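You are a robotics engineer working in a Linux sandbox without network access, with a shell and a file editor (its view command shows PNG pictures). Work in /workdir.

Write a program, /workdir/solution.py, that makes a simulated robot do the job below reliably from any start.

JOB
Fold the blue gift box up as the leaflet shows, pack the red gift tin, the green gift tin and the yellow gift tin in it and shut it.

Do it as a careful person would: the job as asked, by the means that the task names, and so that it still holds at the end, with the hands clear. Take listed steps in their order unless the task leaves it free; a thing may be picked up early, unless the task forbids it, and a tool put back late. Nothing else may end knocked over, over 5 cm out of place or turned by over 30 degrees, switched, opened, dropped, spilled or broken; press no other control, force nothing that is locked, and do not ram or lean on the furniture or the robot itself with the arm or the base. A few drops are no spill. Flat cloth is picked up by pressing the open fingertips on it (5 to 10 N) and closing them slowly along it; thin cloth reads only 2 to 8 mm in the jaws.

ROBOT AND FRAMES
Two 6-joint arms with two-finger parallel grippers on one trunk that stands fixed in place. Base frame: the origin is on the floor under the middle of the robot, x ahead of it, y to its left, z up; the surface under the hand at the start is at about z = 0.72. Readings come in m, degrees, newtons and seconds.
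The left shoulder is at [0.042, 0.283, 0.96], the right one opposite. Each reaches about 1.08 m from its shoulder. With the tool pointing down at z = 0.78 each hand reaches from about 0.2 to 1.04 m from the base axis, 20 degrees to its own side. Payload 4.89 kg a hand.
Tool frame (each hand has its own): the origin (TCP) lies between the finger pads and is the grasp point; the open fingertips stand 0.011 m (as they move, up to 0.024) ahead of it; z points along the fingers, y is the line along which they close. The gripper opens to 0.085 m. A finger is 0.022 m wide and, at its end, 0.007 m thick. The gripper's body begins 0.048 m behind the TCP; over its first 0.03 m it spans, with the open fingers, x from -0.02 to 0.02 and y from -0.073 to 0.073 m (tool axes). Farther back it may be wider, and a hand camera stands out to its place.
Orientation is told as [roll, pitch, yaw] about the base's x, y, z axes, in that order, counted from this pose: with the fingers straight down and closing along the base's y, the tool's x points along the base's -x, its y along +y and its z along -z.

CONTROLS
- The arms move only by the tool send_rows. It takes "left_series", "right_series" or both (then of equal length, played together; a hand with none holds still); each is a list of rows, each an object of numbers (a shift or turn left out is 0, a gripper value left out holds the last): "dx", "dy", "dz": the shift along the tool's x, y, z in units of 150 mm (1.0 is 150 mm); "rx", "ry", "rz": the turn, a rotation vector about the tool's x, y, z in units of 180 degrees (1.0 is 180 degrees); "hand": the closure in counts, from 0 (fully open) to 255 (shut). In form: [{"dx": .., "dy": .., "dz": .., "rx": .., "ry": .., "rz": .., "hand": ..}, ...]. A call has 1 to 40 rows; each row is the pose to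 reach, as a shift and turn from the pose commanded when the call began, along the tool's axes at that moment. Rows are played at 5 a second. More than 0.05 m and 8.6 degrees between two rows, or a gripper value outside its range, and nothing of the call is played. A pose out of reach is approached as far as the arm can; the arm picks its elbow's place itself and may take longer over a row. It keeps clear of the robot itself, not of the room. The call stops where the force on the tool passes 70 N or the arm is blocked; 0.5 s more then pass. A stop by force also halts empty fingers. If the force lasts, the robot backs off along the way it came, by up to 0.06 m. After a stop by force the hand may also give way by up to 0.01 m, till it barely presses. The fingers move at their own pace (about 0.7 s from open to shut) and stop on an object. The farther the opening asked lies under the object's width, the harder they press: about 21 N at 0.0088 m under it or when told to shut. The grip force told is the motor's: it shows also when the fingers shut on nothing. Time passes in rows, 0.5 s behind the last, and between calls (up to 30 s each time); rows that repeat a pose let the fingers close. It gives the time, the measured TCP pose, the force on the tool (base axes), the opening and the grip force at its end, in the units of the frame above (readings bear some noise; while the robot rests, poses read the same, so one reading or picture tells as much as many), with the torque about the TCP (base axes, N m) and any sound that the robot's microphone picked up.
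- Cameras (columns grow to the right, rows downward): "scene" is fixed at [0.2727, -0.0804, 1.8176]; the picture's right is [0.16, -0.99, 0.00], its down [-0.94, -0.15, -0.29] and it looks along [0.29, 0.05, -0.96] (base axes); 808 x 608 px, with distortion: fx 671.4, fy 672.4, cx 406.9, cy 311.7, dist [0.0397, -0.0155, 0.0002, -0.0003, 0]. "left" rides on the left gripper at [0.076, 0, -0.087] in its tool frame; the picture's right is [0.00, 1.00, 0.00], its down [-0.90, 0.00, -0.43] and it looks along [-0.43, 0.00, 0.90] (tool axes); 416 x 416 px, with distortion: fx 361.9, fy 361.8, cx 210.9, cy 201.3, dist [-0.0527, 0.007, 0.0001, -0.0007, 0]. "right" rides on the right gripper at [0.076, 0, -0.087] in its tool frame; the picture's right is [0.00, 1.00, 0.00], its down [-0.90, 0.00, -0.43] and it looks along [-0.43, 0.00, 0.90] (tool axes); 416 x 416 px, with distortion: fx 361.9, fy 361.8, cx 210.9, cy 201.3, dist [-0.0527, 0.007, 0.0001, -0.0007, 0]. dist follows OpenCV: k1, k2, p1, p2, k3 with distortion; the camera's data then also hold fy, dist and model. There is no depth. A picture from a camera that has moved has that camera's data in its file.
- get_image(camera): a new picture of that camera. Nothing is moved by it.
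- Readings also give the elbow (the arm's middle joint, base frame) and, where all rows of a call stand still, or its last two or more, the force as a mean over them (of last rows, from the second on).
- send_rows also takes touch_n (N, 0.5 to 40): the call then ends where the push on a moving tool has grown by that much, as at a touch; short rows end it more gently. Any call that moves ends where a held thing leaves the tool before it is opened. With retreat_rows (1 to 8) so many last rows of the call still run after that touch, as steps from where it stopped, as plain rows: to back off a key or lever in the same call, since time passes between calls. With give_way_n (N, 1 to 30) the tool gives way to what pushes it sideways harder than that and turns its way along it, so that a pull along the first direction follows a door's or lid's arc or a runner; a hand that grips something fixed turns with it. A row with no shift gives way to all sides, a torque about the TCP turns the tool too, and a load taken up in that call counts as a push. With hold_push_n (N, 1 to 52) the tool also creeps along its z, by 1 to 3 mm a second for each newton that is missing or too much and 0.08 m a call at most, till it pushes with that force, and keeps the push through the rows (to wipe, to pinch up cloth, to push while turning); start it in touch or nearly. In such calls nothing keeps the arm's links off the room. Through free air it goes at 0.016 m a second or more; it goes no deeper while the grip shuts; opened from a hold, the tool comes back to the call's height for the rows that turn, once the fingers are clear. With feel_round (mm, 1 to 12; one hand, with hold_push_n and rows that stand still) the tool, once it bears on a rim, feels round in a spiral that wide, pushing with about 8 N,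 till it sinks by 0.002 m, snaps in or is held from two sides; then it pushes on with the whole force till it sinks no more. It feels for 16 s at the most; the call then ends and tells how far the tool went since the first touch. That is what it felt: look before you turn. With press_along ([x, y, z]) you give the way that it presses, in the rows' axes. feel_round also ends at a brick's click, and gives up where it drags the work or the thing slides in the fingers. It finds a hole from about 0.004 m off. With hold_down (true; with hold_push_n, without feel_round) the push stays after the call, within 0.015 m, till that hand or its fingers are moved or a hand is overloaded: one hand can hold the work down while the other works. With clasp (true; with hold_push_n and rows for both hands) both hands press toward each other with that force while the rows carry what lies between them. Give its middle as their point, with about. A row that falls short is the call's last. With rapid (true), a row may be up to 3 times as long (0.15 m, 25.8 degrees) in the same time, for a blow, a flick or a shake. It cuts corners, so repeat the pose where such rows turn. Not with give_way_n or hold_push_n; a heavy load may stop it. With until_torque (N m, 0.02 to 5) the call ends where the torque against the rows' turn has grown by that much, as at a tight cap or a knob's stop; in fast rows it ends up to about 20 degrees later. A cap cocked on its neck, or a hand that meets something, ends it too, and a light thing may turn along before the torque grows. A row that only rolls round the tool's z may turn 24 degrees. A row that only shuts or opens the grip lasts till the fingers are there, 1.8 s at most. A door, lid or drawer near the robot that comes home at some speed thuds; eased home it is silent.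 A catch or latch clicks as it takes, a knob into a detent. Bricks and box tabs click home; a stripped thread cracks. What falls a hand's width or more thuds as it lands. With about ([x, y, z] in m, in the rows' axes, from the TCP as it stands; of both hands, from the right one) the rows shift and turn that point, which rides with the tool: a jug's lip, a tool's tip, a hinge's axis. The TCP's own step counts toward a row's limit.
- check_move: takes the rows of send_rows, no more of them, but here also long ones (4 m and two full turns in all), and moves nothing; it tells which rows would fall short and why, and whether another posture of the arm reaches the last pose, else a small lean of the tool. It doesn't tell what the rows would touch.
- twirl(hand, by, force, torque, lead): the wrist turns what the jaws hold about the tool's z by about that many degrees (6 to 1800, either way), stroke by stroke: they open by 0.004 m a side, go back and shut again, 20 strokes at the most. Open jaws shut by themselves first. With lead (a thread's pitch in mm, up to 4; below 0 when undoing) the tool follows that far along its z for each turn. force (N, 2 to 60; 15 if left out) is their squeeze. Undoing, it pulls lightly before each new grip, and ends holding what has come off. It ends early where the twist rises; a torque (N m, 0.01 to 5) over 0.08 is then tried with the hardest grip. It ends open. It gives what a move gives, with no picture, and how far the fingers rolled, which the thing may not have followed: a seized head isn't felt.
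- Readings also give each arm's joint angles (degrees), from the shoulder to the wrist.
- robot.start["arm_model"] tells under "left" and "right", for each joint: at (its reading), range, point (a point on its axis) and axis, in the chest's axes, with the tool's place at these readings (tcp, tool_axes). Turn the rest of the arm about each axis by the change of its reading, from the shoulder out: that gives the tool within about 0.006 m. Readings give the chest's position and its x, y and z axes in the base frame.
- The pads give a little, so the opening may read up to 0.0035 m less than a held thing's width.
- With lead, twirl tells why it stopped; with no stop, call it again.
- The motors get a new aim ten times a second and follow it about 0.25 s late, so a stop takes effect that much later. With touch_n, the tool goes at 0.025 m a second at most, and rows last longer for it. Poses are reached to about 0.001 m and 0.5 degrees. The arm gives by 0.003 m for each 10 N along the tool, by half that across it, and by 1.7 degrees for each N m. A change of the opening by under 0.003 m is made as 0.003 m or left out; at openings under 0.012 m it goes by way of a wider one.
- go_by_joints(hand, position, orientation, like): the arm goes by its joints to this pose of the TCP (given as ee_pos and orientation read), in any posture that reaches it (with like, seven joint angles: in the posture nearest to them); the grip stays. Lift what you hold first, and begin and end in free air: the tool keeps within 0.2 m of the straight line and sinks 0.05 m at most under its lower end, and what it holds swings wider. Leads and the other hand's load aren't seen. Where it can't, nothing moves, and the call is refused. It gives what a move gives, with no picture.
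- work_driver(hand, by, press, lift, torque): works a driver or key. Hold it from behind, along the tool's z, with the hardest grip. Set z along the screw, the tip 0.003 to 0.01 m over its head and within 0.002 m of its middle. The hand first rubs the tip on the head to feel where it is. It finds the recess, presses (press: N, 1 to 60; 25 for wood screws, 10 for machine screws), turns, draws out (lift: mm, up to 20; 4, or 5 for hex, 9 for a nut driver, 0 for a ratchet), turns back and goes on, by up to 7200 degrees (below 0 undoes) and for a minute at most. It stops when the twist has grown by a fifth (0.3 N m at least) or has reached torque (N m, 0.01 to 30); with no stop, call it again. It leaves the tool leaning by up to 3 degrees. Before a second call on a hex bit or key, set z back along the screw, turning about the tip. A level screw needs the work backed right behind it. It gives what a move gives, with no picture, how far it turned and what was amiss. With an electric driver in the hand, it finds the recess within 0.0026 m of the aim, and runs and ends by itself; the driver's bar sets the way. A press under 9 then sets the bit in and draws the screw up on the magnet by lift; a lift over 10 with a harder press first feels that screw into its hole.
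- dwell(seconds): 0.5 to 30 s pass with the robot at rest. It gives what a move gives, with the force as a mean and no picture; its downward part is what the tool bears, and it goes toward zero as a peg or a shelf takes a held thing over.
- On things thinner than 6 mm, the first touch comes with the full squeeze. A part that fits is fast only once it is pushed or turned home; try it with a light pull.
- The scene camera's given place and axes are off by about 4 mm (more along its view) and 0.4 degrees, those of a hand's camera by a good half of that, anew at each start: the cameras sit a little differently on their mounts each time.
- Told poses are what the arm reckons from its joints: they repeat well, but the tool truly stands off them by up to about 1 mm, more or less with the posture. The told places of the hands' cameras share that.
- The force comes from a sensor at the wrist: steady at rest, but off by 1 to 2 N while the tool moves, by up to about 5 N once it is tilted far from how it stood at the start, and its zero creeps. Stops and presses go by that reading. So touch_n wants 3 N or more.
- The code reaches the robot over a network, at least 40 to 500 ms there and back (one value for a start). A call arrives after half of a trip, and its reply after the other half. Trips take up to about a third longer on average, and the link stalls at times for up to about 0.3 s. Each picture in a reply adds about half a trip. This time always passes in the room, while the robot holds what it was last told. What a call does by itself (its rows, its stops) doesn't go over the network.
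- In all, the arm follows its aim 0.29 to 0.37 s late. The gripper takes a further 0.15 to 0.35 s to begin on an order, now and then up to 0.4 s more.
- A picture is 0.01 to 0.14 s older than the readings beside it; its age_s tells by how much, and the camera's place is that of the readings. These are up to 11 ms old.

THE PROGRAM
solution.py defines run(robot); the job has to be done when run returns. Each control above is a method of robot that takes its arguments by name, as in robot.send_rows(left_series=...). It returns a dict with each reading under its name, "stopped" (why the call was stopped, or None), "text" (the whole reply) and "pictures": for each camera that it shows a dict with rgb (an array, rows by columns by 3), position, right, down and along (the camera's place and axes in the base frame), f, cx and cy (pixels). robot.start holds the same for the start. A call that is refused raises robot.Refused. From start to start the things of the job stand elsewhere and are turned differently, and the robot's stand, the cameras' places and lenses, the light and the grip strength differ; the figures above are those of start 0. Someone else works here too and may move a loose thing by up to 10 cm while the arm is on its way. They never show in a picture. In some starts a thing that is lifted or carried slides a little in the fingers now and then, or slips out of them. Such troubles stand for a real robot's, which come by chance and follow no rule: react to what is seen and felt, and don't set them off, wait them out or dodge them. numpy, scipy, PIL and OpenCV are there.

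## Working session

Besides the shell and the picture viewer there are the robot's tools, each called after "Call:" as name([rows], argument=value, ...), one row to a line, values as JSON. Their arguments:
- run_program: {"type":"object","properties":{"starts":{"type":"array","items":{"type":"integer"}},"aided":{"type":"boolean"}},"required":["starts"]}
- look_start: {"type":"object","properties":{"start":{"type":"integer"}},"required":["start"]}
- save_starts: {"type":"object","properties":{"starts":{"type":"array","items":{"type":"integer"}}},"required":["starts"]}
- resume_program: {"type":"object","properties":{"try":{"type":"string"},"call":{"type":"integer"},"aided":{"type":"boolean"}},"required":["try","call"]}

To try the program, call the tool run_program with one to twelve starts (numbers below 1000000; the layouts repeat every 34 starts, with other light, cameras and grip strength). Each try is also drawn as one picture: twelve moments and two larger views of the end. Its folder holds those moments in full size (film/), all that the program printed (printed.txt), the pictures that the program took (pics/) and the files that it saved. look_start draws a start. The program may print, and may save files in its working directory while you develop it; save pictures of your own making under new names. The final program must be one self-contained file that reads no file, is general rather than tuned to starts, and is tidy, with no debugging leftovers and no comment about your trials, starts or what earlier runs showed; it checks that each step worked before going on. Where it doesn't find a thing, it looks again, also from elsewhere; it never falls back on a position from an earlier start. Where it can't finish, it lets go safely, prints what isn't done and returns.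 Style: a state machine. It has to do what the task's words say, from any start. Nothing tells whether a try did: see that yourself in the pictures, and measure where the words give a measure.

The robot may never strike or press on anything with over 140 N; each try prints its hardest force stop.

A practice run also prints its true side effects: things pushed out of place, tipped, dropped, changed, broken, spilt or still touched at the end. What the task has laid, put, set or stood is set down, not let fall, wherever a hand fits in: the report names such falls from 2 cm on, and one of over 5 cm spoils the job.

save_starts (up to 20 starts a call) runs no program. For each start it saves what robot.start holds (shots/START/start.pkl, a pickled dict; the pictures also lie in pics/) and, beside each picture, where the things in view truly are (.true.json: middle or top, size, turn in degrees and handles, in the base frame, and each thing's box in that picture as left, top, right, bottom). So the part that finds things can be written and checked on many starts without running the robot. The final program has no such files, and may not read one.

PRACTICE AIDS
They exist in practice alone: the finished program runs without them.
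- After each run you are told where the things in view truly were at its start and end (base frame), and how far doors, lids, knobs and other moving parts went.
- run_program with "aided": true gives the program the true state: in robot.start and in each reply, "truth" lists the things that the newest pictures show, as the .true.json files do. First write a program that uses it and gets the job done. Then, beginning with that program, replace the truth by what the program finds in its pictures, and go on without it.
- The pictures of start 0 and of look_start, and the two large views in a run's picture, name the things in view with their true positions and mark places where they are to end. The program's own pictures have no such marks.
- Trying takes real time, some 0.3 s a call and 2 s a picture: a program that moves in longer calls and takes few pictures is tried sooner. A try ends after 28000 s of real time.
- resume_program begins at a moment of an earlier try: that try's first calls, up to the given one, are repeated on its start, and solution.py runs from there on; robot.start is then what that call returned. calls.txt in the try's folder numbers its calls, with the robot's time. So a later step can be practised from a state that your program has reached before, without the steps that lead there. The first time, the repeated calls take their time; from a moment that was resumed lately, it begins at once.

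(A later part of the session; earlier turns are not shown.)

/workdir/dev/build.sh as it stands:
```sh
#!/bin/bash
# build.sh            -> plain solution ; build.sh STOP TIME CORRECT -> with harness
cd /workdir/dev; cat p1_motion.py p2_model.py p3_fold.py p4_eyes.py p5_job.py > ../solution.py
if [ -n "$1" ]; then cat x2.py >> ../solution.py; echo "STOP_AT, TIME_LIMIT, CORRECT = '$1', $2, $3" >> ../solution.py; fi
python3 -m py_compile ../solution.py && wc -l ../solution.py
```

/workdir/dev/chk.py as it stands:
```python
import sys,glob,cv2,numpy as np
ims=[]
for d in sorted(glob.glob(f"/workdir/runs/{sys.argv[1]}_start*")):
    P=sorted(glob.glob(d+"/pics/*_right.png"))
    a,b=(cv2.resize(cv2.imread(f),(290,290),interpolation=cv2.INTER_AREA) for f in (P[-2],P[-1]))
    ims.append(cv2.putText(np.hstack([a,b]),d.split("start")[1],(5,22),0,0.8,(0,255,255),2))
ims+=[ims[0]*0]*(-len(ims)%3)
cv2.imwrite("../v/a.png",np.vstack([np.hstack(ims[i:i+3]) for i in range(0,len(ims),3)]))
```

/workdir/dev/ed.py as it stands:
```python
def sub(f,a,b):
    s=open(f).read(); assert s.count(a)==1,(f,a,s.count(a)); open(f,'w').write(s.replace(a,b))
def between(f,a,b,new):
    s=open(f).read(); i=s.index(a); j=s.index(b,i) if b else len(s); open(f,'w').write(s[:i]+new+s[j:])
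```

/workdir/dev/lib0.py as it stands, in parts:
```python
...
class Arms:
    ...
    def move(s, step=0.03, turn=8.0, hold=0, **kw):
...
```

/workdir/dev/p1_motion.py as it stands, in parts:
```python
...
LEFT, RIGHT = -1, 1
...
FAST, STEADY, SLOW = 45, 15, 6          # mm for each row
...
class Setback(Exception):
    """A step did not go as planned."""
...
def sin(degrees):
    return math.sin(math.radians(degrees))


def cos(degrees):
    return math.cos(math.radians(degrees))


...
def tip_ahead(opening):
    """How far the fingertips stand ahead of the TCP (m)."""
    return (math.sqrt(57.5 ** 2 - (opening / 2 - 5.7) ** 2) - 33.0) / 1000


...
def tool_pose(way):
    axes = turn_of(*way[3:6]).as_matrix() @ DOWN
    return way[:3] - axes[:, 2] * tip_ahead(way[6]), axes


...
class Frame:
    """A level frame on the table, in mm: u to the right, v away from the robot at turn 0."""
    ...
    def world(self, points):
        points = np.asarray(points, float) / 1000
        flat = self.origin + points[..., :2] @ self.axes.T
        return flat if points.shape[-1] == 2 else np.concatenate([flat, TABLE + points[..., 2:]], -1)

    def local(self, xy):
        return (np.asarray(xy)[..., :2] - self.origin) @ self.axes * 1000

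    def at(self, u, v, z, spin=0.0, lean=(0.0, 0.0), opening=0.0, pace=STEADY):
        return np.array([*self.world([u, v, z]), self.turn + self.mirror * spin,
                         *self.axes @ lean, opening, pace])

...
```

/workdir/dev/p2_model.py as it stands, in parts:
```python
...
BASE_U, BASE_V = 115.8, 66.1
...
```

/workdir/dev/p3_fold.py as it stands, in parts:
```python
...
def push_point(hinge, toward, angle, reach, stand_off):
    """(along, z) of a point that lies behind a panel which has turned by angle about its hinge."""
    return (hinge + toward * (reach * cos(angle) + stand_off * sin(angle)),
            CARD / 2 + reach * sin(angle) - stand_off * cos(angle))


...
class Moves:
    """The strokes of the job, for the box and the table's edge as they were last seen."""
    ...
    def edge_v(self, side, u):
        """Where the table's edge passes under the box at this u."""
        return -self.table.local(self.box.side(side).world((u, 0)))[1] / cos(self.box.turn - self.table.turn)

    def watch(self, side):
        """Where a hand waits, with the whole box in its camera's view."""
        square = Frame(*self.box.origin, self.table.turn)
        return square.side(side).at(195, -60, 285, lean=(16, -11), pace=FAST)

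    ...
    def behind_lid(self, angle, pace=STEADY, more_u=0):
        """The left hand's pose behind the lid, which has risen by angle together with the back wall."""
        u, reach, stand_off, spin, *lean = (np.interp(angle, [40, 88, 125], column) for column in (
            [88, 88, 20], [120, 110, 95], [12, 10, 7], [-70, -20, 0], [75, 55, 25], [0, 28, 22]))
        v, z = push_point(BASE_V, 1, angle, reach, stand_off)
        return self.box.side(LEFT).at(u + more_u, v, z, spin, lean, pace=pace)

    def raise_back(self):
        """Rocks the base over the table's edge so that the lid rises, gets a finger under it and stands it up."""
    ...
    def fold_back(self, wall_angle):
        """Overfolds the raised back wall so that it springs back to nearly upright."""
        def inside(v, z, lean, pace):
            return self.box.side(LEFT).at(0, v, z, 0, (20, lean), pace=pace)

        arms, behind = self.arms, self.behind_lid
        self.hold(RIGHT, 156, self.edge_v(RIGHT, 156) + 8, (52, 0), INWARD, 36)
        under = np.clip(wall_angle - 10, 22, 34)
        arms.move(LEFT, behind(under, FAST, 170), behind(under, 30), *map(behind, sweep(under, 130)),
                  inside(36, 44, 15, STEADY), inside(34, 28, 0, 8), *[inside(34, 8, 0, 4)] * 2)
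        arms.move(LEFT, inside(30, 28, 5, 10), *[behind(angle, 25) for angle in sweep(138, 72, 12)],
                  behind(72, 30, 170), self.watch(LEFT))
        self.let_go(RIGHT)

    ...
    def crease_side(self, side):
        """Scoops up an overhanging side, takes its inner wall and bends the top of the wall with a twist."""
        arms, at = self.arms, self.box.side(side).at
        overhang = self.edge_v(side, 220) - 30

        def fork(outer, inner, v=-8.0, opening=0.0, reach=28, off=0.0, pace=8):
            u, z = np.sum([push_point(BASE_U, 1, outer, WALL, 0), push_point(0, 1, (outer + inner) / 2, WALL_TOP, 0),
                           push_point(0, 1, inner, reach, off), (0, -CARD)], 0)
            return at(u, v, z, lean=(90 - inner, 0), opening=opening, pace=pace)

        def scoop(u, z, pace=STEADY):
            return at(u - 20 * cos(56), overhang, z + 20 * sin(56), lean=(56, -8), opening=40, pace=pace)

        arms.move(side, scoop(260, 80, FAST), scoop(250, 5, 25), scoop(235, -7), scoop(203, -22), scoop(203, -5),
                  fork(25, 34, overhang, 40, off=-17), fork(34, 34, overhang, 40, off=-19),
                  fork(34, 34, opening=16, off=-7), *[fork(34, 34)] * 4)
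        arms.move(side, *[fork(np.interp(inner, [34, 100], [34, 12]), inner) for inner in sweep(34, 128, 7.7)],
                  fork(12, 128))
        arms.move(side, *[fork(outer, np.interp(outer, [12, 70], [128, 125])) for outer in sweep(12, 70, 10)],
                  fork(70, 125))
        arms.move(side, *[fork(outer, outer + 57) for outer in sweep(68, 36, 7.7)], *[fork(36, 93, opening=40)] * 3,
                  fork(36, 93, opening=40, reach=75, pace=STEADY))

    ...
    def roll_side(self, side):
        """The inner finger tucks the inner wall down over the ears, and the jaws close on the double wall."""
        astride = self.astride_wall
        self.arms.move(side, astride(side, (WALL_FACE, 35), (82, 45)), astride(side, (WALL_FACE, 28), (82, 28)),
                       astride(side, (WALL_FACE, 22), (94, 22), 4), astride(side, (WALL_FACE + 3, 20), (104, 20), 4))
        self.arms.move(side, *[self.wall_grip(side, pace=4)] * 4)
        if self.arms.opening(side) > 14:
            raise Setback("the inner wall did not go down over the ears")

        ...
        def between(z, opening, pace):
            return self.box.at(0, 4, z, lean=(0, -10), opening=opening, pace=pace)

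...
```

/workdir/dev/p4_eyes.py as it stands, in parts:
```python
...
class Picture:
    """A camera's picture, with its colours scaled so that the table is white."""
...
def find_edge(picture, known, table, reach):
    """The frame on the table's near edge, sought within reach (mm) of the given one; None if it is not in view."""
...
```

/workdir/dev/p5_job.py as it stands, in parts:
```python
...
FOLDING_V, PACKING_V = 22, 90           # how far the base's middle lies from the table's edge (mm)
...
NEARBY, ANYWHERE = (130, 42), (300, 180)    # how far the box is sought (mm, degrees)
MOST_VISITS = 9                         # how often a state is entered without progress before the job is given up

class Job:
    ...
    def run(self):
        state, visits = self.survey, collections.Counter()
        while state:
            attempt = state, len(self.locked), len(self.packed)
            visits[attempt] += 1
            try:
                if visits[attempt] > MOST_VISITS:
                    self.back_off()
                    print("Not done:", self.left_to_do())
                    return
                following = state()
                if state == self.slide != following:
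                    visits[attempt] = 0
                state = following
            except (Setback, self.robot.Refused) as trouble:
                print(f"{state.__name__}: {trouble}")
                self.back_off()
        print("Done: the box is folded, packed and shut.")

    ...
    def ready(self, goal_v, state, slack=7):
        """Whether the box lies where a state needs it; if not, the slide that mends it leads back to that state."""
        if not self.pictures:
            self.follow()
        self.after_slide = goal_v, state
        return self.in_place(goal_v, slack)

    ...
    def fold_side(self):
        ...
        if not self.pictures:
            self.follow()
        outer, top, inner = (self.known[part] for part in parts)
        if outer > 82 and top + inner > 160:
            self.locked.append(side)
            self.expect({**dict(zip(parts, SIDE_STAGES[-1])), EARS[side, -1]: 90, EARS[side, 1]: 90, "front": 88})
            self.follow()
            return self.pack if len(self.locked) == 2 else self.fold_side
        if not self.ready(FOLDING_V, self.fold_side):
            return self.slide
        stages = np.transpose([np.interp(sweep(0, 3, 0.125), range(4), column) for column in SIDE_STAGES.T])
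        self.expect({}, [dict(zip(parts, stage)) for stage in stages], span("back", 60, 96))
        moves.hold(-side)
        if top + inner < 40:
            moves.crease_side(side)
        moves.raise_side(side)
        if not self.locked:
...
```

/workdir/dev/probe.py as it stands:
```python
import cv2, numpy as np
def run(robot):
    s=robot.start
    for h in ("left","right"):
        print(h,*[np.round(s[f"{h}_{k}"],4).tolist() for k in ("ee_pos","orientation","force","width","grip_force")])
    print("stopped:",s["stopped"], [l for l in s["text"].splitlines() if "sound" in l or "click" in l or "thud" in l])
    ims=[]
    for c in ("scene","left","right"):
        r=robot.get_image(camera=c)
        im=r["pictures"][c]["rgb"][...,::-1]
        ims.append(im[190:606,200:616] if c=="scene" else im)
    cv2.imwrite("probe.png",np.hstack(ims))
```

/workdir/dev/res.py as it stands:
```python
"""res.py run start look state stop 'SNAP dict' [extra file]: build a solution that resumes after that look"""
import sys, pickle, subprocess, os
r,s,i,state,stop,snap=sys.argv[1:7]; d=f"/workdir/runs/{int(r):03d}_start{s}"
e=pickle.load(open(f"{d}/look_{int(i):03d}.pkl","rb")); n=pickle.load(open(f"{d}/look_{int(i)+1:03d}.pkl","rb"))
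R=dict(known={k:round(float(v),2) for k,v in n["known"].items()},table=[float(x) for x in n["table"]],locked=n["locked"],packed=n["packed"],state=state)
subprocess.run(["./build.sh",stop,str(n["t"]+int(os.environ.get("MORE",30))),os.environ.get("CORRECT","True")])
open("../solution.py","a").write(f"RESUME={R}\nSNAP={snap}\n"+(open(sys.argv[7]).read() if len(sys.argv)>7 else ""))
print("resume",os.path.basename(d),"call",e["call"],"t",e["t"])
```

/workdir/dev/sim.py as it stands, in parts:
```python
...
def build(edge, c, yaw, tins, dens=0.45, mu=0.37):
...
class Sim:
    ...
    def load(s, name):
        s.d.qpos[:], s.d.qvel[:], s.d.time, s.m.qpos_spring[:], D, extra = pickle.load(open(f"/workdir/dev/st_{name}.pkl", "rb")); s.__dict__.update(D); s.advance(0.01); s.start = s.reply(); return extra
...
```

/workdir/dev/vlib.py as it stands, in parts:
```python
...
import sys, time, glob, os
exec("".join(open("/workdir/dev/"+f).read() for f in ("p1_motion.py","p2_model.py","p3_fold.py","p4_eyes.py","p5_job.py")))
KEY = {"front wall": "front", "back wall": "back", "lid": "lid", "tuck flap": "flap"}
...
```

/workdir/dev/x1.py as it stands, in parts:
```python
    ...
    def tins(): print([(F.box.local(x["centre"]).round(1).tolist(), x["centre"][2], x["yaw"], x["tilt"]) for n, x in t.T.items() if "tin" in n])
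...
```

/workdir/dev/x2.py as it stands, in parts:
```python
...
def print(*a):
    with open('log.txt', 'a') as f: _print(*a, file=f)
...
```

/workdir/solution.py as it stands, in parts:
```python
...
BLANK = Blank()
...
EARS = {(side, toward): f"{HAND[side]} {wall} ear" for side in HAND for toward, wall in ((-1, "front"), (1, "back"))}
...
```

```bash
cd /workdir; cp dev/old/solution_052.py solution.py; tail -n +3 runs/06[78]_start364/log.txt
```

```text
==> runs/067_start364/log.txt <==
   S0 raise_side rF=[-3, -1, 1] w=45 rt=8 ri=68 ro=84 rfe=88 rbe=90 lfe=76 lbe=73 lo=0 front=75 back=69 rw=1 x=634 y=-2 turn=-2
   S1 press_ears lF=[-1, 1, 11] w=30 rt=10 ri=71 ro=82 lfe=99 rfe=90 lbe=92 lt=0 lw=6
   S2 roll_side rF=[0, 2, 1] w=34 rt=14 ri=126 ro=88 li=-0
    #10 roll_side t=345 stopped in row 4 (right hand): the held thing left the tool
   S3 roll_side rF=[-1, 2, 2] w=16 rt=24 ri=138 ro=91 lfe=97 lbe=85 lw=4 y=-11
   S4 roll_side rF=[-2, -4, 2] w=6 rt=51 ri=128
   S5 roll_side rF=[-2, -4, 2] w=6
    #22 lock_side t=366  heard: click, click
lock True

==> runs/068_start364/log.txt <==
   S0 raise_side rF=[-2, -2, -1] w=46 rt=7 ri=58 ro=96 rfe=108 rbe=108 lfe=76 lbe=73 lo=0 front=71 back=69 rw=1 x=634 y=-1 turn=-2
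   S1 press_ears lF=[0, 0, 7] w=29 rt=9 ri=66 ro=90 lbe=95 rfe=90 lfe=94 rbe=90 lt=0 lw=-2 y=1
   S2 roll_side rF=[-2, -2, 2] w=35 ri=117 rt=15 li=-0
    #10 roll_side t=344 stopped in row 4 (right hand): the held thing left the tool
   S3 roll_side rF=[-2, 3, 2] w=17 rt=27 ri=137
   S4 roll_side rF=[-1, -2, 3] w=6 rt=52 ri=127 lbe=93 lfe=92 y=0
   S5 roll_side rF=[-1, -3, 2] w=6
    #23 lock_side t=372  heard: click, click
lock True
```

```bash
cd /workdir/dev; cat > t12.py <<'EOF'
import sys, numpy as np, types
src="".join(open(f).read() for f in "p1_motion.py p2_model.py p3_fold.py".split())
S=types.ModuleType("S"); exec(src,S.__dict__)
def body(op):
    P=[]; t=S.tip_ahead(op)*1000
    for x in (-11,11):
        for y in (-1,1): P+= [(x,y*(op/2+7),t),(x,y*(op/2+14),t-38)]
    for x in (-20,20):
        for y in (-1,1): P+=[(x,y*(64+op*0.11),z) for z in (-48,-78)]
    for z in (-80,-110,-140,-170,-200,-240):
        P+=[(45*S.cos(a),45*S.sin(a),z) for a in range(0,360,30)]
    P+=[(76+a,b,-87+c) for a in (-22,22) for b in (-22,22) for c in (-25,5)]
    return np.array(P)/1000
class A(S.Arms):
    def __init__(s): s.clicks=0; s.way={}; s.pts=[]
    def opening(s,side): return 6
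    def go(s,paths,**k):
        for side,path in paths.items():
            for w in path:
                for q in np.linspace(s.way[side],w,30):
                    p,r=S.tool_pose(q); P=p+body(q[6])@r.T
                    s.pts.append(np.c_[m.table.local(P),(P[:,2]-S.TABLE)*1000])
                s.way[side]=w
a=A(); m=S.Moves(a); m.table=S.Frame(.55,0,0)
def test(name,v,*args):
    m.box=S.Frame(.55+v/1000,0,0); a.way={s:m.watch(s) for s in S.HAND}; a.pts=[]
    getattr(m,name)(*args); P=np.concatenate(a.pts); out=[]
    for zmax in (24,32,40):
        L=P[(P[:,2]<zmax)&(P[:,1]>0)]
        out.append(f"z<{zmax}: u {L[:,0].min():.0f}..{L[:,0].max():.0f} v ..{L[:,1].max():.0f}" if len(L) else "-")
    print(name,args,*out,sep=" | ")
test("raise_back",22); test("fold_back",22,32); test("fold_back",22,44); test("fold_front",22)
test("fold_ear",22,1,-1,78); test("fold_ear",22,1,1,78); test("crease_side",22,1); test("raise_side",22,1)
test("lock_side",84,1); test("fold_flap",90,92,0); test("shut_lid",90,125)
EOF
python3 t12.py
```

```text
raise_back | () | z<24: u 55..76 v ..44 | z<32: u 55..94 v ..51 | z<40: u -338..200 v ..141
fold_back | (32,) | z<24: u -370..193 v ..219 | z<32: u -399..265 v ..219 | z<40: u -428..265 v ..238
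fold_back | (44,) | z<24: u -7..193 v ..67 | z<32: u -10..265 v ..76 | z<40: u -338..265 v ..141
fold_front | () | z<24: u -72..63 v ..45 | z<32: u -72..78 v ..45 | z<40: u -72..78 v ..45
fold_ear | (1, -1, 78) | - | z<32: u 97..137 v ..5 | z<40: u 84..177 v ..10
fold_ear | (1, 1, 78) | z<24: u 108..217 v ..187 | z<32: u 84..247 v ..190 | z<40: u 74..255 v ..192
crease_side | (1,) | - | - | z<40: u 144..282 v ..34
raise_side | (1,) | z<24: u 144..203 v ..37 | z<32: u 113..249 v ..37 | z<40: u 113..267 v ..37
lock_side | (1,) | z<24: u 47..180 v ..138 | z<32: u 47..180 v ..138 | z<40: u 47..180 v ..138
fold_flap | (92, 0) | - | - | -
shut_lid | (125,) | z<24: u -3..-3 v ..194 | z<32: u -11..-3 v ..195 | z<40: u -100..7 v ..206
```

```bash
cd /workdir/dev; python3 - <<'EOF'
from ed import *
between("p3_fold.py","    def behind_lid(self","    def raise_back(",'''    def behind_lid(self, angle, pace=STEADY, aside=0):
        """The left hand's pose behind the lid, which has risen by angle together with the back wall.
        The farther aside it is, the more upright, so that its body stays above the tins."""
        u, reach, stand_off, spin, lean_u, lean_v = (np.interp(angle, [40, 88, 125], column) for column in (
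            [88, 88, 20], [120, 110, 95], [12, 10, 7], [-70, -20, 0], [75, 55, 25], [0, 28, 22]))
        v, z = push_point(BASE_V, 1, angle, reach, stand_off)
        return self.box.side(LEFT).at(u + aside, v, z + aside / 16, spin, (lean_u - aside / 5, lean_v), pace=pace)

''')
EOF
python3 t12.py | head -3; sed -i 's/behind(under, FAST, 170), behind(under, 30)/behind(under, FAST, 130), behind(under, 30)/' p3_fold.py; python3 t12.py | head -3;  grep -h -A3 "> raise_back" ../runs/0[23]*/log.txt | grep -o "back[=+-][0-9]*" | head; python3 - <<'EOF'
import glob,pickle
o=[]
for d in sorted(glob.glob('/workdir/runs/0[23]*')):
    fs=sorted(glob.glob(d+'/look_*.pkl'))
    for f in fs:
        e=pickle.load(open(f,'rb'))
        if e['state']=='raise_back':
            t=e['truth'].get('blue gift box left back ear') or e['truth'].get('blue gift box right back ear')
            o.append((d[-12:],t and t['centre'][2],[ (n,t.get('now')) for n,t in e['truth'].items() if 'back wall' in n]))
print(o)
EOF
```

```text
raise_back | () | z<24: u 55..76 v ..44 | z<32: u 55..94 v ..51 | z<40: u -176..200 v ..141
fold_back | (32,) | z<24: u -206..193 v ..219 | z<32: u -235..265 v ..219 | z<40: u -268..265 v ..238
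fold_back | (44,) | z<24: u -7..193 v ..67 | z<32: u -10..265 v ..76 | z<40: u -175..265 v ..141
raise_back | () | z<24: u 55..76 v ..44 | z<32: u 55..94 v ..51 | z<40: u -176..200 v ..141
fold_back | (32,) | z<24: u -210..193 v ..219 | z<32: u -238..265 v ..219 | z<40: u -263..265 v ..238
fold_back | (44,) | z<24: u -7..193 v ..67 | z<32: u -10..265 v ..76 | z<40: u -173..265 v ..141
back=
[('/028_start70', 0.736, []), ('/028_start73', 0.736, []), ('/028_start76', 0.736, []), ('/028_start80', 0.736, []), ('/028_start85', 0.736, []), ('/028_start92', 0.734, []), ('/028_start92', 0.735, []), ('/028_start95', 0.721, []), ('/028_start95', 0.735, []), ('/028_start99', 0.736, []), ('/032_start95', 0.721, []), ('/033_start95', 0.721, []), ('034_start102', 0.736, []), ('034_start105', 0.737, []), ('034_start109', 0.736, []), ('034_start114', 0.736, []), ('034_start115', 0.736, []), ('034_start116', 0.736, []), ('034_start119', 0.736, []), ('034_start125', 0.736, []), ('034_start126', 0.736, []), ('034_start128', 0.736, []), ('034_start132', 0.736, []), ('034_start134', 0.736, [])]
```

```bash
cd /workdir/dev; sed -i 's/behind(under, FAST, 130), behind(under, 30)/behind(under, FAST, 170), behind(under, 30)/' p3_fold.py; python3 - <<'EOF'
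from ed import *
sub("p5_job.py","""                    visits[attempt] = 0
""","""                    visits[attempt] = 0
                elif following == self.slide != state:
                    visits[attempt] -= 1
""")
sub("p5_job.py","MOST_VISITS = 9                         # how often a state is entered without progress before the job is given up","MOST_VISITS = 9                         # how often a step is tried without progress before the job is given up")
EOF
cat > e8.py <<'EOF'
_rs, _OFFS = Moves.raise_side, [0, 13, 0, 13]
def _rs2(s, side):
    keep = s.box
    if _OFFS: s.box = Frame(*s.box.side(side).world((_OFFS.pop(), 0)), s.box.turn)
    try: _rs(s, side)
    finally: s.box = keep
Moves.raise_side = _rs2
EOF
CORRECT=False MORE=700 python3 res.py 28 76 15 fold_side pack '{"raise_side":(99,("scene",)),"press_ears":(99,("scene",)),"roll_side":(99,("scene",))}' e8.py
```

```text
1569 ../solution.py
resume 028_start76 call 100 t 250.5
```

Call:
resume_program(try="028_start76", call=100, aided=true)

```text
refused: try: one of 057_start364, 058_start364, 059_start364, 060_start364, 061_start364, 062_start364, 063_start364, 064_start364, 065_start364, 066_start364, 067_start364, 068_start364
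```

```bash
cd /workdir; dev/build.sh; cut -c1-200 runs/069_start76/log.txt
```

```text
1447 ../solution.pycut: runs/069_start76/log.txt: No such file or directory
```

```bash
cd /workdir/dev; cat > mk8.sh <<'EOF'
./build.sh pack 1100 False
cat >> ../solution.py <<'EOT'
RESUME=dict(known={**dict.fromkeys(BLANK.panels,0.0),"x":634,"y":0,"turn":-2.7,"back":70,"front":75,**dict.fromkeys(EARS.values(),76)},table=[0.612,0,-2.2],locked=[],packed=[],state="fold_side")
SNAP={"raise_side":(99,("scene",)),"press_ears":(99,("scene",)),"roll_side":(99,("scene",))}
EOT
cat e8.py >> ../solution.py
EOF
bash mk8.sh
```

```text
1569 ../solution.py
```

Call:
resume_program(try="068_start364", call=113, aided=true)

```text
start 364: the program ran to its end; ended at 736 s after 188 calls; force stops 10, the hardest at 140 N; side effects: none; picture: runs/069_start364/film.png
truly, at the start (base frame, m): blue gift box middle [0.707, -0.136, 0.721], turned -90.0 degrees; red gift tin middle [0.678, -0.33, 0.733], turned -171.0 degrees; blue gift box inside top [0.711, -0.136, 0.722], turned -90.0 degrees; green gift tin middle [0.951, -0.482, 0.731], turned 57.0 degrees; yellow gift tin middle [0.797, 0.245, 0.731], turned 170.0 degrees; blue gift box right front ear middle [0.615, -0.278, 0.721], turned to 0.0 degrees (shut 90.0, open 0.0); blue gift box right inner wall middle [0.705, -0.334, 0.721], turned to 0.0 degrees (shut 90.0, open 0.0); blue gift box right wall top middle [0.705, -0.306, 0.721], turned to 0.0 degrees (shut 90.0, open 0.0); blue gift box right outer wall middle [0.706, -0.278, 0.721], turned to -0.0 degrees (shut 90.0, open 0.0); blue gift box front wall middle [0.615, -0.135, 0.721], turned to 0.0 degrees (shut 90.0, open 0.0); blue gift box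 left front ear middle [0.618, 0.008, 0.721], turned to 0.0 degrees (shut 90.0, open 0.0); blue gift box left inner wall middle [0.709, 0.062, 0.721], turned to -0.0 degrees (shut 90.0, open 0.0); blue gift box right back ear middle [0.796, -0.279, 0.721], turned to 0.0 degrees (shut 90.0, open 0.0); blue gift box left wall top middle [0.708, 0.034, 0.721], turned to -0.0 degrees (shut 90.0, open 0.0); blue gift box left outer wall middle [0.708, 0.006, 0.721], turned to 0.0 degrees (shut 90.0, open 0.0); blue gift box back wall middle [0.799, -0.137, 0.721], turned to -0.0 degrees (shut 90.0, open 0.0)
truly, at the end (base frame, m): blue gift box middle [0.623, -0.001, 0.721], turned -94.0 degrees; blue gift box inside top [0.627, -0.001, 0.722], turned -94.0 degrees; green gift tin middle [0.951, -0.482, 0.731], turned 57.0 degrees; yellow gift tin middle [0.781, 0.246, 0.731], turned 129.0 degrees; blue gift box tuck flap middle [0.697, -0.006, 0.926], turned to -0.0 degrees (shut 90.0, open 0.0); blue gift box right lid wing middle [0.686, -0.132, 0.841], turned to -0.4 degrees (shut 90.0, open 0.0); blue gift box lid middle [0.693, -0.005, 0.838], turned to -0.3 degrees (shut 90.0, open 0.0); blue gift box right wall top middle [0.616, -0.115, 0.773], turned to 94.0 degrees (shut 90.0, open 0.0); blue gift box right inner wall middle [0.616, -0.112, 0.747], turned to 85.2 degrees (shut 90.0, open 0.0); blue gift box right outer wall middle [0.616, -0.117, 0.747], turned to 89.5 degrees (shut 90.0, open 0.0); blue gift box right front ear middle [0.578, -0.112, 0.747], turned to 89.6 degrees (shut 90.0, open 0.0); blue gift box right back ear middle [0.653, -0.117, 0.747], turned to 89.6 degrees (shut 90.0, open 0.0); blue gift box front wall middle [0.556, 0.003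, 0.747], turned to 87.0 degrees (shut 90.0, open 0.0); blue gift box back wall middle [0.69, -0.005, 0.747], turned to 88.0 degrees (shut 90.0, open 0.0); blue gift box left lid wing middle [0.699, 0.121, 0.841], turned to 7.7 degrees (shut 90.0, open 0.0); blue gift box left inner wall middle [0.635, 0.197, 0.721], turned to -0.0 degrees (shut 90.0, open 0.0)
truly, parts that move: blue gift box right front ear turns from 90 (shut) to 0 (open) degrees: 0 at the start, -64.4 to 149.5 on the way, 89.6 at the end; blue gift box right inner wall turns from 90 (shut) to 0 (open) degrees: 0 at the start, -0.3 to 136.8 on the way, 85.2 at the end; blue gift box right wall top turns from 90 (shut) to 0 (open) degrees: 0 at the start, -8.5 to 94.9 on the way, 94 at the end; blue gift box right outer wall turns from 90 (shut) to 0 (open) degrees: -0 at the start, -0.1 to 90.7 on the way, 89.5 at the end; blue gift box front wall turns from 90 (shut) to 0 (open) degrees: 0 at the start, 0 to 160.9 on the way, 87 at the end; blue gift box left front ear turns from 90 (shut) to 0 (open) degrees: 0 at the start, -64.4 to 147.6 on the way, 76.2 at the end; blue gift box left inner wall turns from 90 (shut) to 0 (open) degrees: -0 at the start, -0 to -0 on the way, -0 at the end; blue gift box right back ear turns from 90 (shut) to 0 (open) degrees: 0 at the start, -23.2 to 144.7 on the way, 89.6 at the end
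fold_side []
```

```bash
cd /workdir; dev/build.sh; cut -c1-200 runs/069_start364/log.txt
```

```text
1447 ../solution.py
> fold_side #0 t=0 F=0
  L0 follow 1s sup 282/806 err -1.5 1.5 -0.3 | lw=12 rfe=77 lfe=76 rbe=75 lbe=73 x=632
   S0 raise_side rF=[-1, -1, -2] w=52 ri=105 rt=-8 ro=62 rfe=80 rbe=82 lfe=76 lbe=73 lo=1 front=75 back=69 lt=0 x=635 y=-1 turn=-2
    #13 press_ears t=338 stopped in row 14 (right hand): the held thing left the tool
   S1 press_ears lF=[0, 0, 7] w=29 ri=92 rt=5 ro=59 lfe=99 lbe=100 rfe=89 rbe=89 lw=4 rw=1 y=7
   S2 roll_side rF=[-6, 18, 50] w=38 ri=113 rt=4 ro=74 lfe=102 rfe=93 lbe=103 rbe=93 y=10
   S3 roll_side rF=[-6, 22, 51] w=38
fold_side: the inner wall did not go down over the ears
> fold_side #23 t=356 F=56
  L1 follow 2s sup 344/864 err -2.2 1.4 -0.2 | lw=8 ri=66 front=82 x=641 y=51 turn=-5 | MISS ri-9 rt+13
> slide #27 t=360 F=2
  L2 follow 1s sup 329/984 err 6.8 2.3 -0.1 | ro=40 y=0 | MISS ri-9 rw-8 rt+13 x+7
> slide #32 t=373 F=2
  L3 follow 1s sup 306/830 err -2.8 1.1 -0.2 | x=629 y=-3 | MISS ri-9 rt+13 x-3
> slide #37 t=384 F=3
  L4 follow 1s sup 310/847 err -1.7 0.6 -0.2 | x=638 | MISS ri-9 rt+13
> fold_side #42 t=396 F=2
   S4 raise_side rF=[-2, 0, 1] w=46 rt=2 ri=69 ro=91 rfe=91 rbe=97 lfe=76 lbe=73 back=70 x=639 y=-2
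   S5 press_ears lF=[-1, -1, 10] w=30 ri=76 ro=86 lfe=98 rfe=90 lbe=93 rbe=90 lw=3
    #49 roll_side t=421 stopped in row 11 (right hand): the held thing left the tool
   S6 roll_side rF=[0, 4, 0] w=16 rt=28 ri=137 ro=91 lfe=97 lbe=92 li=-0 y=-3
   S7 roll_side rF=[0, -2, 2] w=6 rt=52 ri=128
    #59 lock_side t=442  heard: click, click
  L5 follow 2s sup 394/912 err -3.7 2.4 -0.1 | rt=94 rfe=90 ro=90 ri=85 rbe=90 x=698 y=-5 | MISS rfe-14 rbe-14 x-4
> fold_side #66 t=456 F=40
  L6 follow 1s sup 430/940 err -4.0 1.5 -0.1 | | MISS x-4
> fold_side #70 t=460 F=2
> slide #70 t=460 F=0
  L8 follow 4s sup 229/579 err 4.8 1.0 -0.4 | x=641 y=-2 | MISS x+5
> slide #79 t=474 F=2
  L9 follow 1s sup 309/930 err 9.2 0.6 0.1 | x=630 | MISS x+9
> slide #84 t=488 F=2
  L10 follow 1s sup 317/925 err 8.5 0.9 -0.2 | x=626 | MISS x+9
> fold_side #89 t=499 F=2
    #91 crease_side t=508 stopped in row 15 (left hand): the force on the tool passed its limit at 70 N (the readings are from after the stop)
fold_side: a move was stopped: stopped in row 15 (left hand): the force on the tool passed its limit at 70 N (the readings are from after the stop); the commanded pose is now the measured one
> fold_side #95 t=518 F=18
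  L11 follow 2s sup 333/922 err 8.1 0.4 -0.1 | x=623 | MISS x+8
    #101 crease_side t=533 stopped in row 16 (left hand): the force on the tool passed its limit at 70 N (the readings are from after the stop)
fold_side: a move was stopped: stopped in row 16 (left hand): the force on the tool passed its limit at 70 N (the readings are from after the stop); the commanded pose is now the measured one
> fold_side #105 t=543 F=21
  L12 follow 2s sup 329/920 err 8.5 -0.1 0.1 | x=620 | MISS flap-10 x+9
    #111 crease_side t=557 stopped in row 13 (left hand): the force on the tool passed its limit at 70 N (the readings are from after the stop)
fold_side: a move was stopped: stopped in row 13 (left hand): the force on the tool passed its limit at 70 N (the readings are from after the stop); the commanded pose is now the measured one
> fold_side #115 t=567 F=21
  L13 follow 2s sup 312/920 err 8.4 -0.3 -0.4 | x=617 | MISS flap-12 x+8
> slide #119 t=570 F=2
  L14 follow 1s sup 308/929 err 8.5 0.8 -0.5 | x=628 | MISS flap-10 x+9
> fold_side #124 t=584 F=3
    #126 crease_side t=593 stopped in row 14 (left hand): the force on the tool passed its limit at 70 N (the readings are from after the stop)
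fold_side: a move was stopped: stopped in row 14 (left hand): the force on the tool passed its limit at 70 N (the readings are from after the stop); the commanded pose is now the measured one
> fold_side #130 t=603 F=20
  L15 follow 2s sup 332/923 err 7.9 0.8 -0.0 | x=625 | MISS flap-11 x+8
    #136 crease_side t=617 stopped in row 15 (left hand): the force on the tool passed its limit at 140 N (the readings are from after the stop)
fold_side: a move was stopped: stopped in row 15 (left hand): the force on the tool passed its limit at 140 N (the readings are from after the stop); the commanded pose is now the measured one
> fold_side #140 t=627 F=19
  L16 follow 2s sup 330/922 err 7.5 -0.2 0.1 | x=622 | MISS flap-13 x+8
    #146 crease_side t=642 stopped in row 15 (left hand): the force on the tool passed its limit at 70 N (the readings are from after the stop)
fold_side: a move was stopped: stopped in row 15 (left hand): the force on the tool passed its limit at 70 N (the readings are from after the stop); the commanded pose is now the measured one
> fold_side #150 t=652 F=20
  L17 follow 2s sup 320/922 err 8.4 -0.3 -0.5 | x=619 | MISS flap-15 x+8
    #156 crease_side t=665 stopped in row 15 (left hand): the force on the tool passed its limit at 70 N (the readings are from after the stop)
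fold_side: a move was stopped: stopped in row 15 (left hand): the force on the tool passed its limit at 70 N (the readings are from after the stop); the commanded pose is now the measured one
> fold_side #160 t=676 F=21
  L18 follow 2s sup 309/922 err 8.2 -0.3 -0.2 | x=616 | MISS flap-17 x+8
> slide #164 t=679 F=2
  L19 follow 1s sup 303/927 err 8.7 0.6 -0.2 | x=628 turn=-2 | MISS flap-13 x+9
> fold_side #169 t=692 F=2
    #171 crease_side t=702 stopped in row 16 (left hand): the force on the tool passed its limit at 70 N (the readings are from after the stop)
fold_side: a move was stopped: stopped in row 16 (left hand): the force on the tool passed its limit at 70 N (the readings are from after the stop); the commanded pose is now the measured one
> fold_side #175 t=712 F=20
  L20 follow 2s sup 325/929 err 8.9 0.4 -0.1 | x=625 | MISS flap-15 x+9
    #181 crease_side t=726 stopped in row 14 (left hand): the force on the tool passed its limit at 73 N (the readings are from after the stop)
fold_side: a move was stopped: stopped in row 14 (left hand): the force on the tool passed its limit at 73 N (the readings are from after the stop); the commanded pose is now the measured one
Not done: folding the box, packing the red tin, packing the green tin, packing the yellow tin, shutting the lid
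cpu 33
```

```bash
cd /workdir/dev; cat > t13.py <<'EOF'
import sys, numpy as np, types, pickle, cv2
src="".join(open(f).read() for f in "p1_motion.py p2_model.py p3_fold.py p4_eyes.py".split())
S=types.ModuleType("S"); exec(src,S.__dict__)
for i in (0,10,15):
    e=pickle.load(open(f"/workdir/runs/069_start364/look_{i:03d}.pkl","rb"))
    P=[S.Picture(c,{**d,"rgb":cv2.imdecode(d["png"],1)}) for c,d in e["pictures"]]
    print(i,[(p.camera,(f:=S.find_edge(p,{},S.Frame(.612,0,-1),40)) and (f.origin.round(4).tolist(),f.turn)) for p in P])
EOF
python3 t13.py; sed -n '203,206p;248,251p' ../runs/069_start364/calls.txt; cp probe.py ../solution.py
```

```text
0 [('scene', ([0.638, -0.0009], np.float64(-2.0))), ('left', ([0.596, 0.0], np.float64(0.0))), ('right', ([0.605, 0.0002], np.float64(-2.0)))]
10 [('scene', ([0.6105, 0.0], np.float64(-1.5))), ('left', ([0.5955, 0.0], np.float64(0.0))), ('right', ([0.5995, 0.0002], np.float64(-1.0)))]
15 [('scene', ([0.609, 0.0001], np.float64(-1.0))), ('left', ([0.596, 0.0], np.float64(0.0))), ('right', ([0.5955, 0.0], np.float64(0.0)))]
203 499.1 s get_image
204 499.2 s get_image
205 499.4 s get_image
206 504.8 s send_rows
248 606.0 s get_image
249 606.2 s get_image
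250 606.3 s get_image
251 613.4 s send_rows
```

```bash
cd /workdir/dev; python3 - <<'EOF'
from ed import *
sub("p3_fold.py","        overhang = self.edge_v(side, 220) - 30\n","        overhang = min(self.edge_v(side, 220) - 30, -57)\n")
sub("p3_fold.py","""        arms.move(side, scoop(260, 80, FAST), scoop(250, 5, 25), scoop(235, -7), scoop(203, -22), scoop(203, -5),
                  fork(25, 34, overhang, 40, off=-17), fork(34, 34, overhang, 40, off=-19),
""","""        arms.move(side, scoop(260, 80, FAST), scoop(254, 35, 25))
        arms.move(side, scoop(250, 5), scoop(235, -7), scoop(203, -22), touch_n=15)
        arms.move(side, scoop(203, -5), fork(25, 34, overhang, 40, off=-17), fork(34, 34, overhang, 40, off=-19),
""")
sub("p3_fold.py","""        if self.arms.opening(side) > 14:
            raise Setback("the inner wall did not go down over the ears")""","""        if not 3 < self.arms.opening(side) < 14:
            raise Setback("the jaws did not close on the double wall")""")
sub("p5_job.py","        if not self.ready(FOLDING_V, self.fold_side):","        if not self.ready(FOLDING_V, self.fold_side, 5):")
EOF
sed -i 's/table=\[0.612,0,-2.2\]/table=[0.608,0,-0.5]/; s/1100 False/1100 True/' mk8.sh; sed -i 's/\[0, 13, 0, 13\]/[0, 14, 0]/' e8.py; bash mk8.sh
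```

```text
1570 ../solution.py
```

Call:
resume_program(try="068_start364", call=113, aided=true)

```text
start 364: the program ran to its end; ended at 481 s after 77 calls; force stops 0; side effects: none; picture: runs/070_start364/film.png
truly, at the start (base frame, m): blue gift box middle [0.707, -0.136, 0.721], turned -90.0 degrees; red gift tin middle [0.678, -0.33, 0.733], turned -171.0 degrees; blue gift box inside top [0.711, -0.136, 0.722], turned -90.0 degrees; green gift tin middle [0.951, -0.482, 0.731], turned 57.0 degrees; yellow gift tin middle [0.797, 0.245, 0.731], turned 170.0 degrees; blue gift box right front ear middle [0.615, -0.278, 0.721], turned to 0.0 degrees (shut 90.0, open 0.0); blue gift box right inner wall middle [0.705, -0.334, 0.721], turned to 0.0 degrees (shut 90.0, open 0.0); blue gift box right wall top middle [0.705, -0.306, 0.721], turned to 0.0 degrees (shut 90.0, open 0.0); blue gift box right outer wall middle [0.706, -0.278, 0.721], turned to -0.0 degrees (shut 90.0, open 0.0); blue gift box front wall middle [0.615, -0.135, 0.721], turned to 0.0 degrees (shut 90.0, open 0.0); blue gift box left front ear middle [0.618, 0.008, 0.721], turned to 0.0 degrees (shut 90.0, open 0.0); blue gift box left inner wall middle [0.709, 0.062, 0.721], turned to -0.0 degrees (shut 90.0, open 0.0); blue gift box right back ear middle [0.796, -0.279, 0.721], turned to 0.0 degrees (shut 90.0, open 0.0); blue gift box left wall top middle [0.708, 0.034, 0.721], turned to -0.0 degrees (shut 90.0, open 0.0); blue gift box left outer wall middle [0.708, 0.006, 0.721], turned to 0.0 degrees (shut 90.0, open 0.0); blue gift box back wall middle [0.799, -0.137, 0.721], turned to -0.0 degrees (shut 90.0, open 0.0)
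truly, at the end (base frame, m): blue gift box middle [0.7, -0.003, 0.721], turned -92.0 degrees; red gift tin middle [0.681, -0.445, 0.731], turned -171.0 degrees; blue gift box inside top [0.704, -0.003, 0.722], turned -92.0 degrees; green gift tin middle [0.951, -0.482, 0.731], turned 57.0 degrees; yellow gift tin middle [0.781, 0.246, 0.731], turned 129.0 degrees; blue gift box right lid wing middle [0.765, -0.131, 0.841], turned to 0.7 degrees (shut 90.0, open 0.0); blue gift box left lid wing middle [0.769, 0.122, 0.841], turned to 7.7 degrees (shut 90.0, open 0.0); blue gift box tuck flap middle [0.77, -0.005, 0.926], turned to -0.0 degrees (shut 90.0, open 0.0); blue gift box right wall top middle [0.697, -0.116, 0.773], turned to 88.9 degrees (shut 90.0, open 0.0); blue gift box left wall top middle [0.704, 0.111, 0.773], turned to 95.0 degrees (shut 90.0, open 0.0); blue gift box right outer wall middle [0.697, -0.119, 0.747], turned to 89.5 degrees (shut 90.0, open 0.0); blue gift box right inner wall middle [0.697, -0.113, 0.748], turned to 90.4 degrees (shut 90.0, open 0.0); blue gift box left outer wall middle [0.704, 0.113, 0.747], turned to 89.5 degrees (shut 90.0, open 0.0); blue gift box left inner wall middle [0.704, 0.108, 0.747], turned to 84.2 degrees (shut 90.0, open 0.0); blue gift box lid middle [0.768, -0.004, 0.838], turned to -0.3 degrees (shut 90.0, open 0.0); blue gift box right back ear middle [0.734, -0.117, 0.746], turned to 89.6 degrees (shut 90.0, open 0.0)
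truly, parts that move: blue gift box right front ear turns from 90 (shut) to 0 (open) degrees: 0 at the start, 0 to 94.1 on the way, 89.6 at the end; blue gift box right inner wall turns from 90 (shut) to 0 (open) degrees: 0 at the start, -0.6 to 132.9 on the way, 90.4 at the end; blue gift box right wall top turns from 90 (shut) to 0 (open) degrees: 0 at the start, 0 to 95.5 on the way, 88.9 at the end; blue gift box right outer wall turns from 90 (shut) to 0 (open) degrees: -0 at the start, -0 to 91.5 on the way, 89.5 at the end; blue gift box front wall turns from 90 (shut) to 0 (open) degrees: 0 at the start, 0 to 91.5 on the way, 89.2 at the end; blue gift box left front ear turns from 90 (shut) to 0 (open) degrees: 0 at the start, 0 to 98.4 on the way, 89.6 at the end; blue gift box left inner wall turns from 90 (shut) to 0 (open) degrees: -0 at the start, -0 to 136.1 on the way, 84.2 at the end; blue gift box right back ear turns from 90 (shut) to 0 (open) degrees: 0 at the start, 0 to 99.4 on the way, 89.6 at the end
pack []
```

```bash
cd /workdir; dev/build.sh; cut -c1-200 runs/070_start364/log.txt
```

```text
1448 ../solution.py
> fold_side #0 t=0 F=0
  L0 follow 1s sup 282/809 err -1.6 1.7 -0.2 | lw=12 rfe=77 lfe=76 rbe=75 lbe=73 x=632 | MISS rw-11 lw-8
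   S0 raise_side rF=[-1, -1, 0] w=46 rt=5 ri=64 ro=92 rfe=94 rbe=99 lfe=76 lbe=73 lo=0 front=73 back=69 lt=0 x=634 y=-2 turn=-2
   S1 press_ears lF=[-1, 1, 10] w=29 rt=6 ri=68 ro=90 rfe=90 lfe=97 lbe=93 rbe=90 lw=4 rw=1
    #17 roll_side t=346 stopped in row 11 (right hand): the held thing left the tool
   S2 roll_side rF=[0, 1, 1] w=17 rt=33 ri=133 lfe=98 lw=3 li=-0
   S3 roll_side rF=[0, -2, 0] w=6 rt=52 ri=128
    #27 lock_side t=368  heard: click, click
  L1 follow 2s sup 390/928 err -3.7 1.6 -0.1 | lw=8 rt=95 rfe=90 ro=90 ri=85 rbe=90 x=697 | MISS rw-12 rfe-14 rbe-14 x-4
> fold_side #34 t=383 F=41
  L2 follow 1s sup 429/935 err -3.9 0.5 -0.1 | | MISS x-4
> fold_side #38 t=387 F=2
> slide #38 t=387 F=0
  L3 follow 1s sup 283/932 err -4.0 1.5 -0.5 | x=638 | MISS x-4
> fold_side #43 t=399 F=2
   S4 raise_side lF=[0, 0, 1] w=46 lt=12 li=80 lo=68 lfe=87 ri=90 ro=90 rt=89 lbe=87 front=87 x=641
    #53 roll_side t=440 stopped in row 12 (left hand): the held thing left the tool
   S5 roll_side lF=[-1, -3, 0] w=18 lt=28 li=136 lo=91 lfe=90 lbe=90 y=0
   S6 roll_side lF=[3, -1, 1] w=6 lt=52 li=127
    #63 lock_side t=462  heard: click, click
  L4 follow 2s sup 403/890 err -2.9 0.6 -0.0 | rt=89 lt=95 lfe=90 ri=90 lo=90 li=84 x=700 | MISS lt-9 lfe-13 x-3
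> fold_side #70 t=477 F=44
  L5 follow 1s sup 414/868 err -2.5 1.1 -0.0 |
END pack 480.1
cpu 8
```

```bash
cd /workdir/dev; ./build.sh; python3 lint.py; mkdir -p old/v71; cp p[1-5]_*.py old/v71/; cp ../solution.py old/solution_071.py; sed -i 's/P\[-2\]/P[-3]/' chk.py
```

```text
1448 ../solution.py
[]
```

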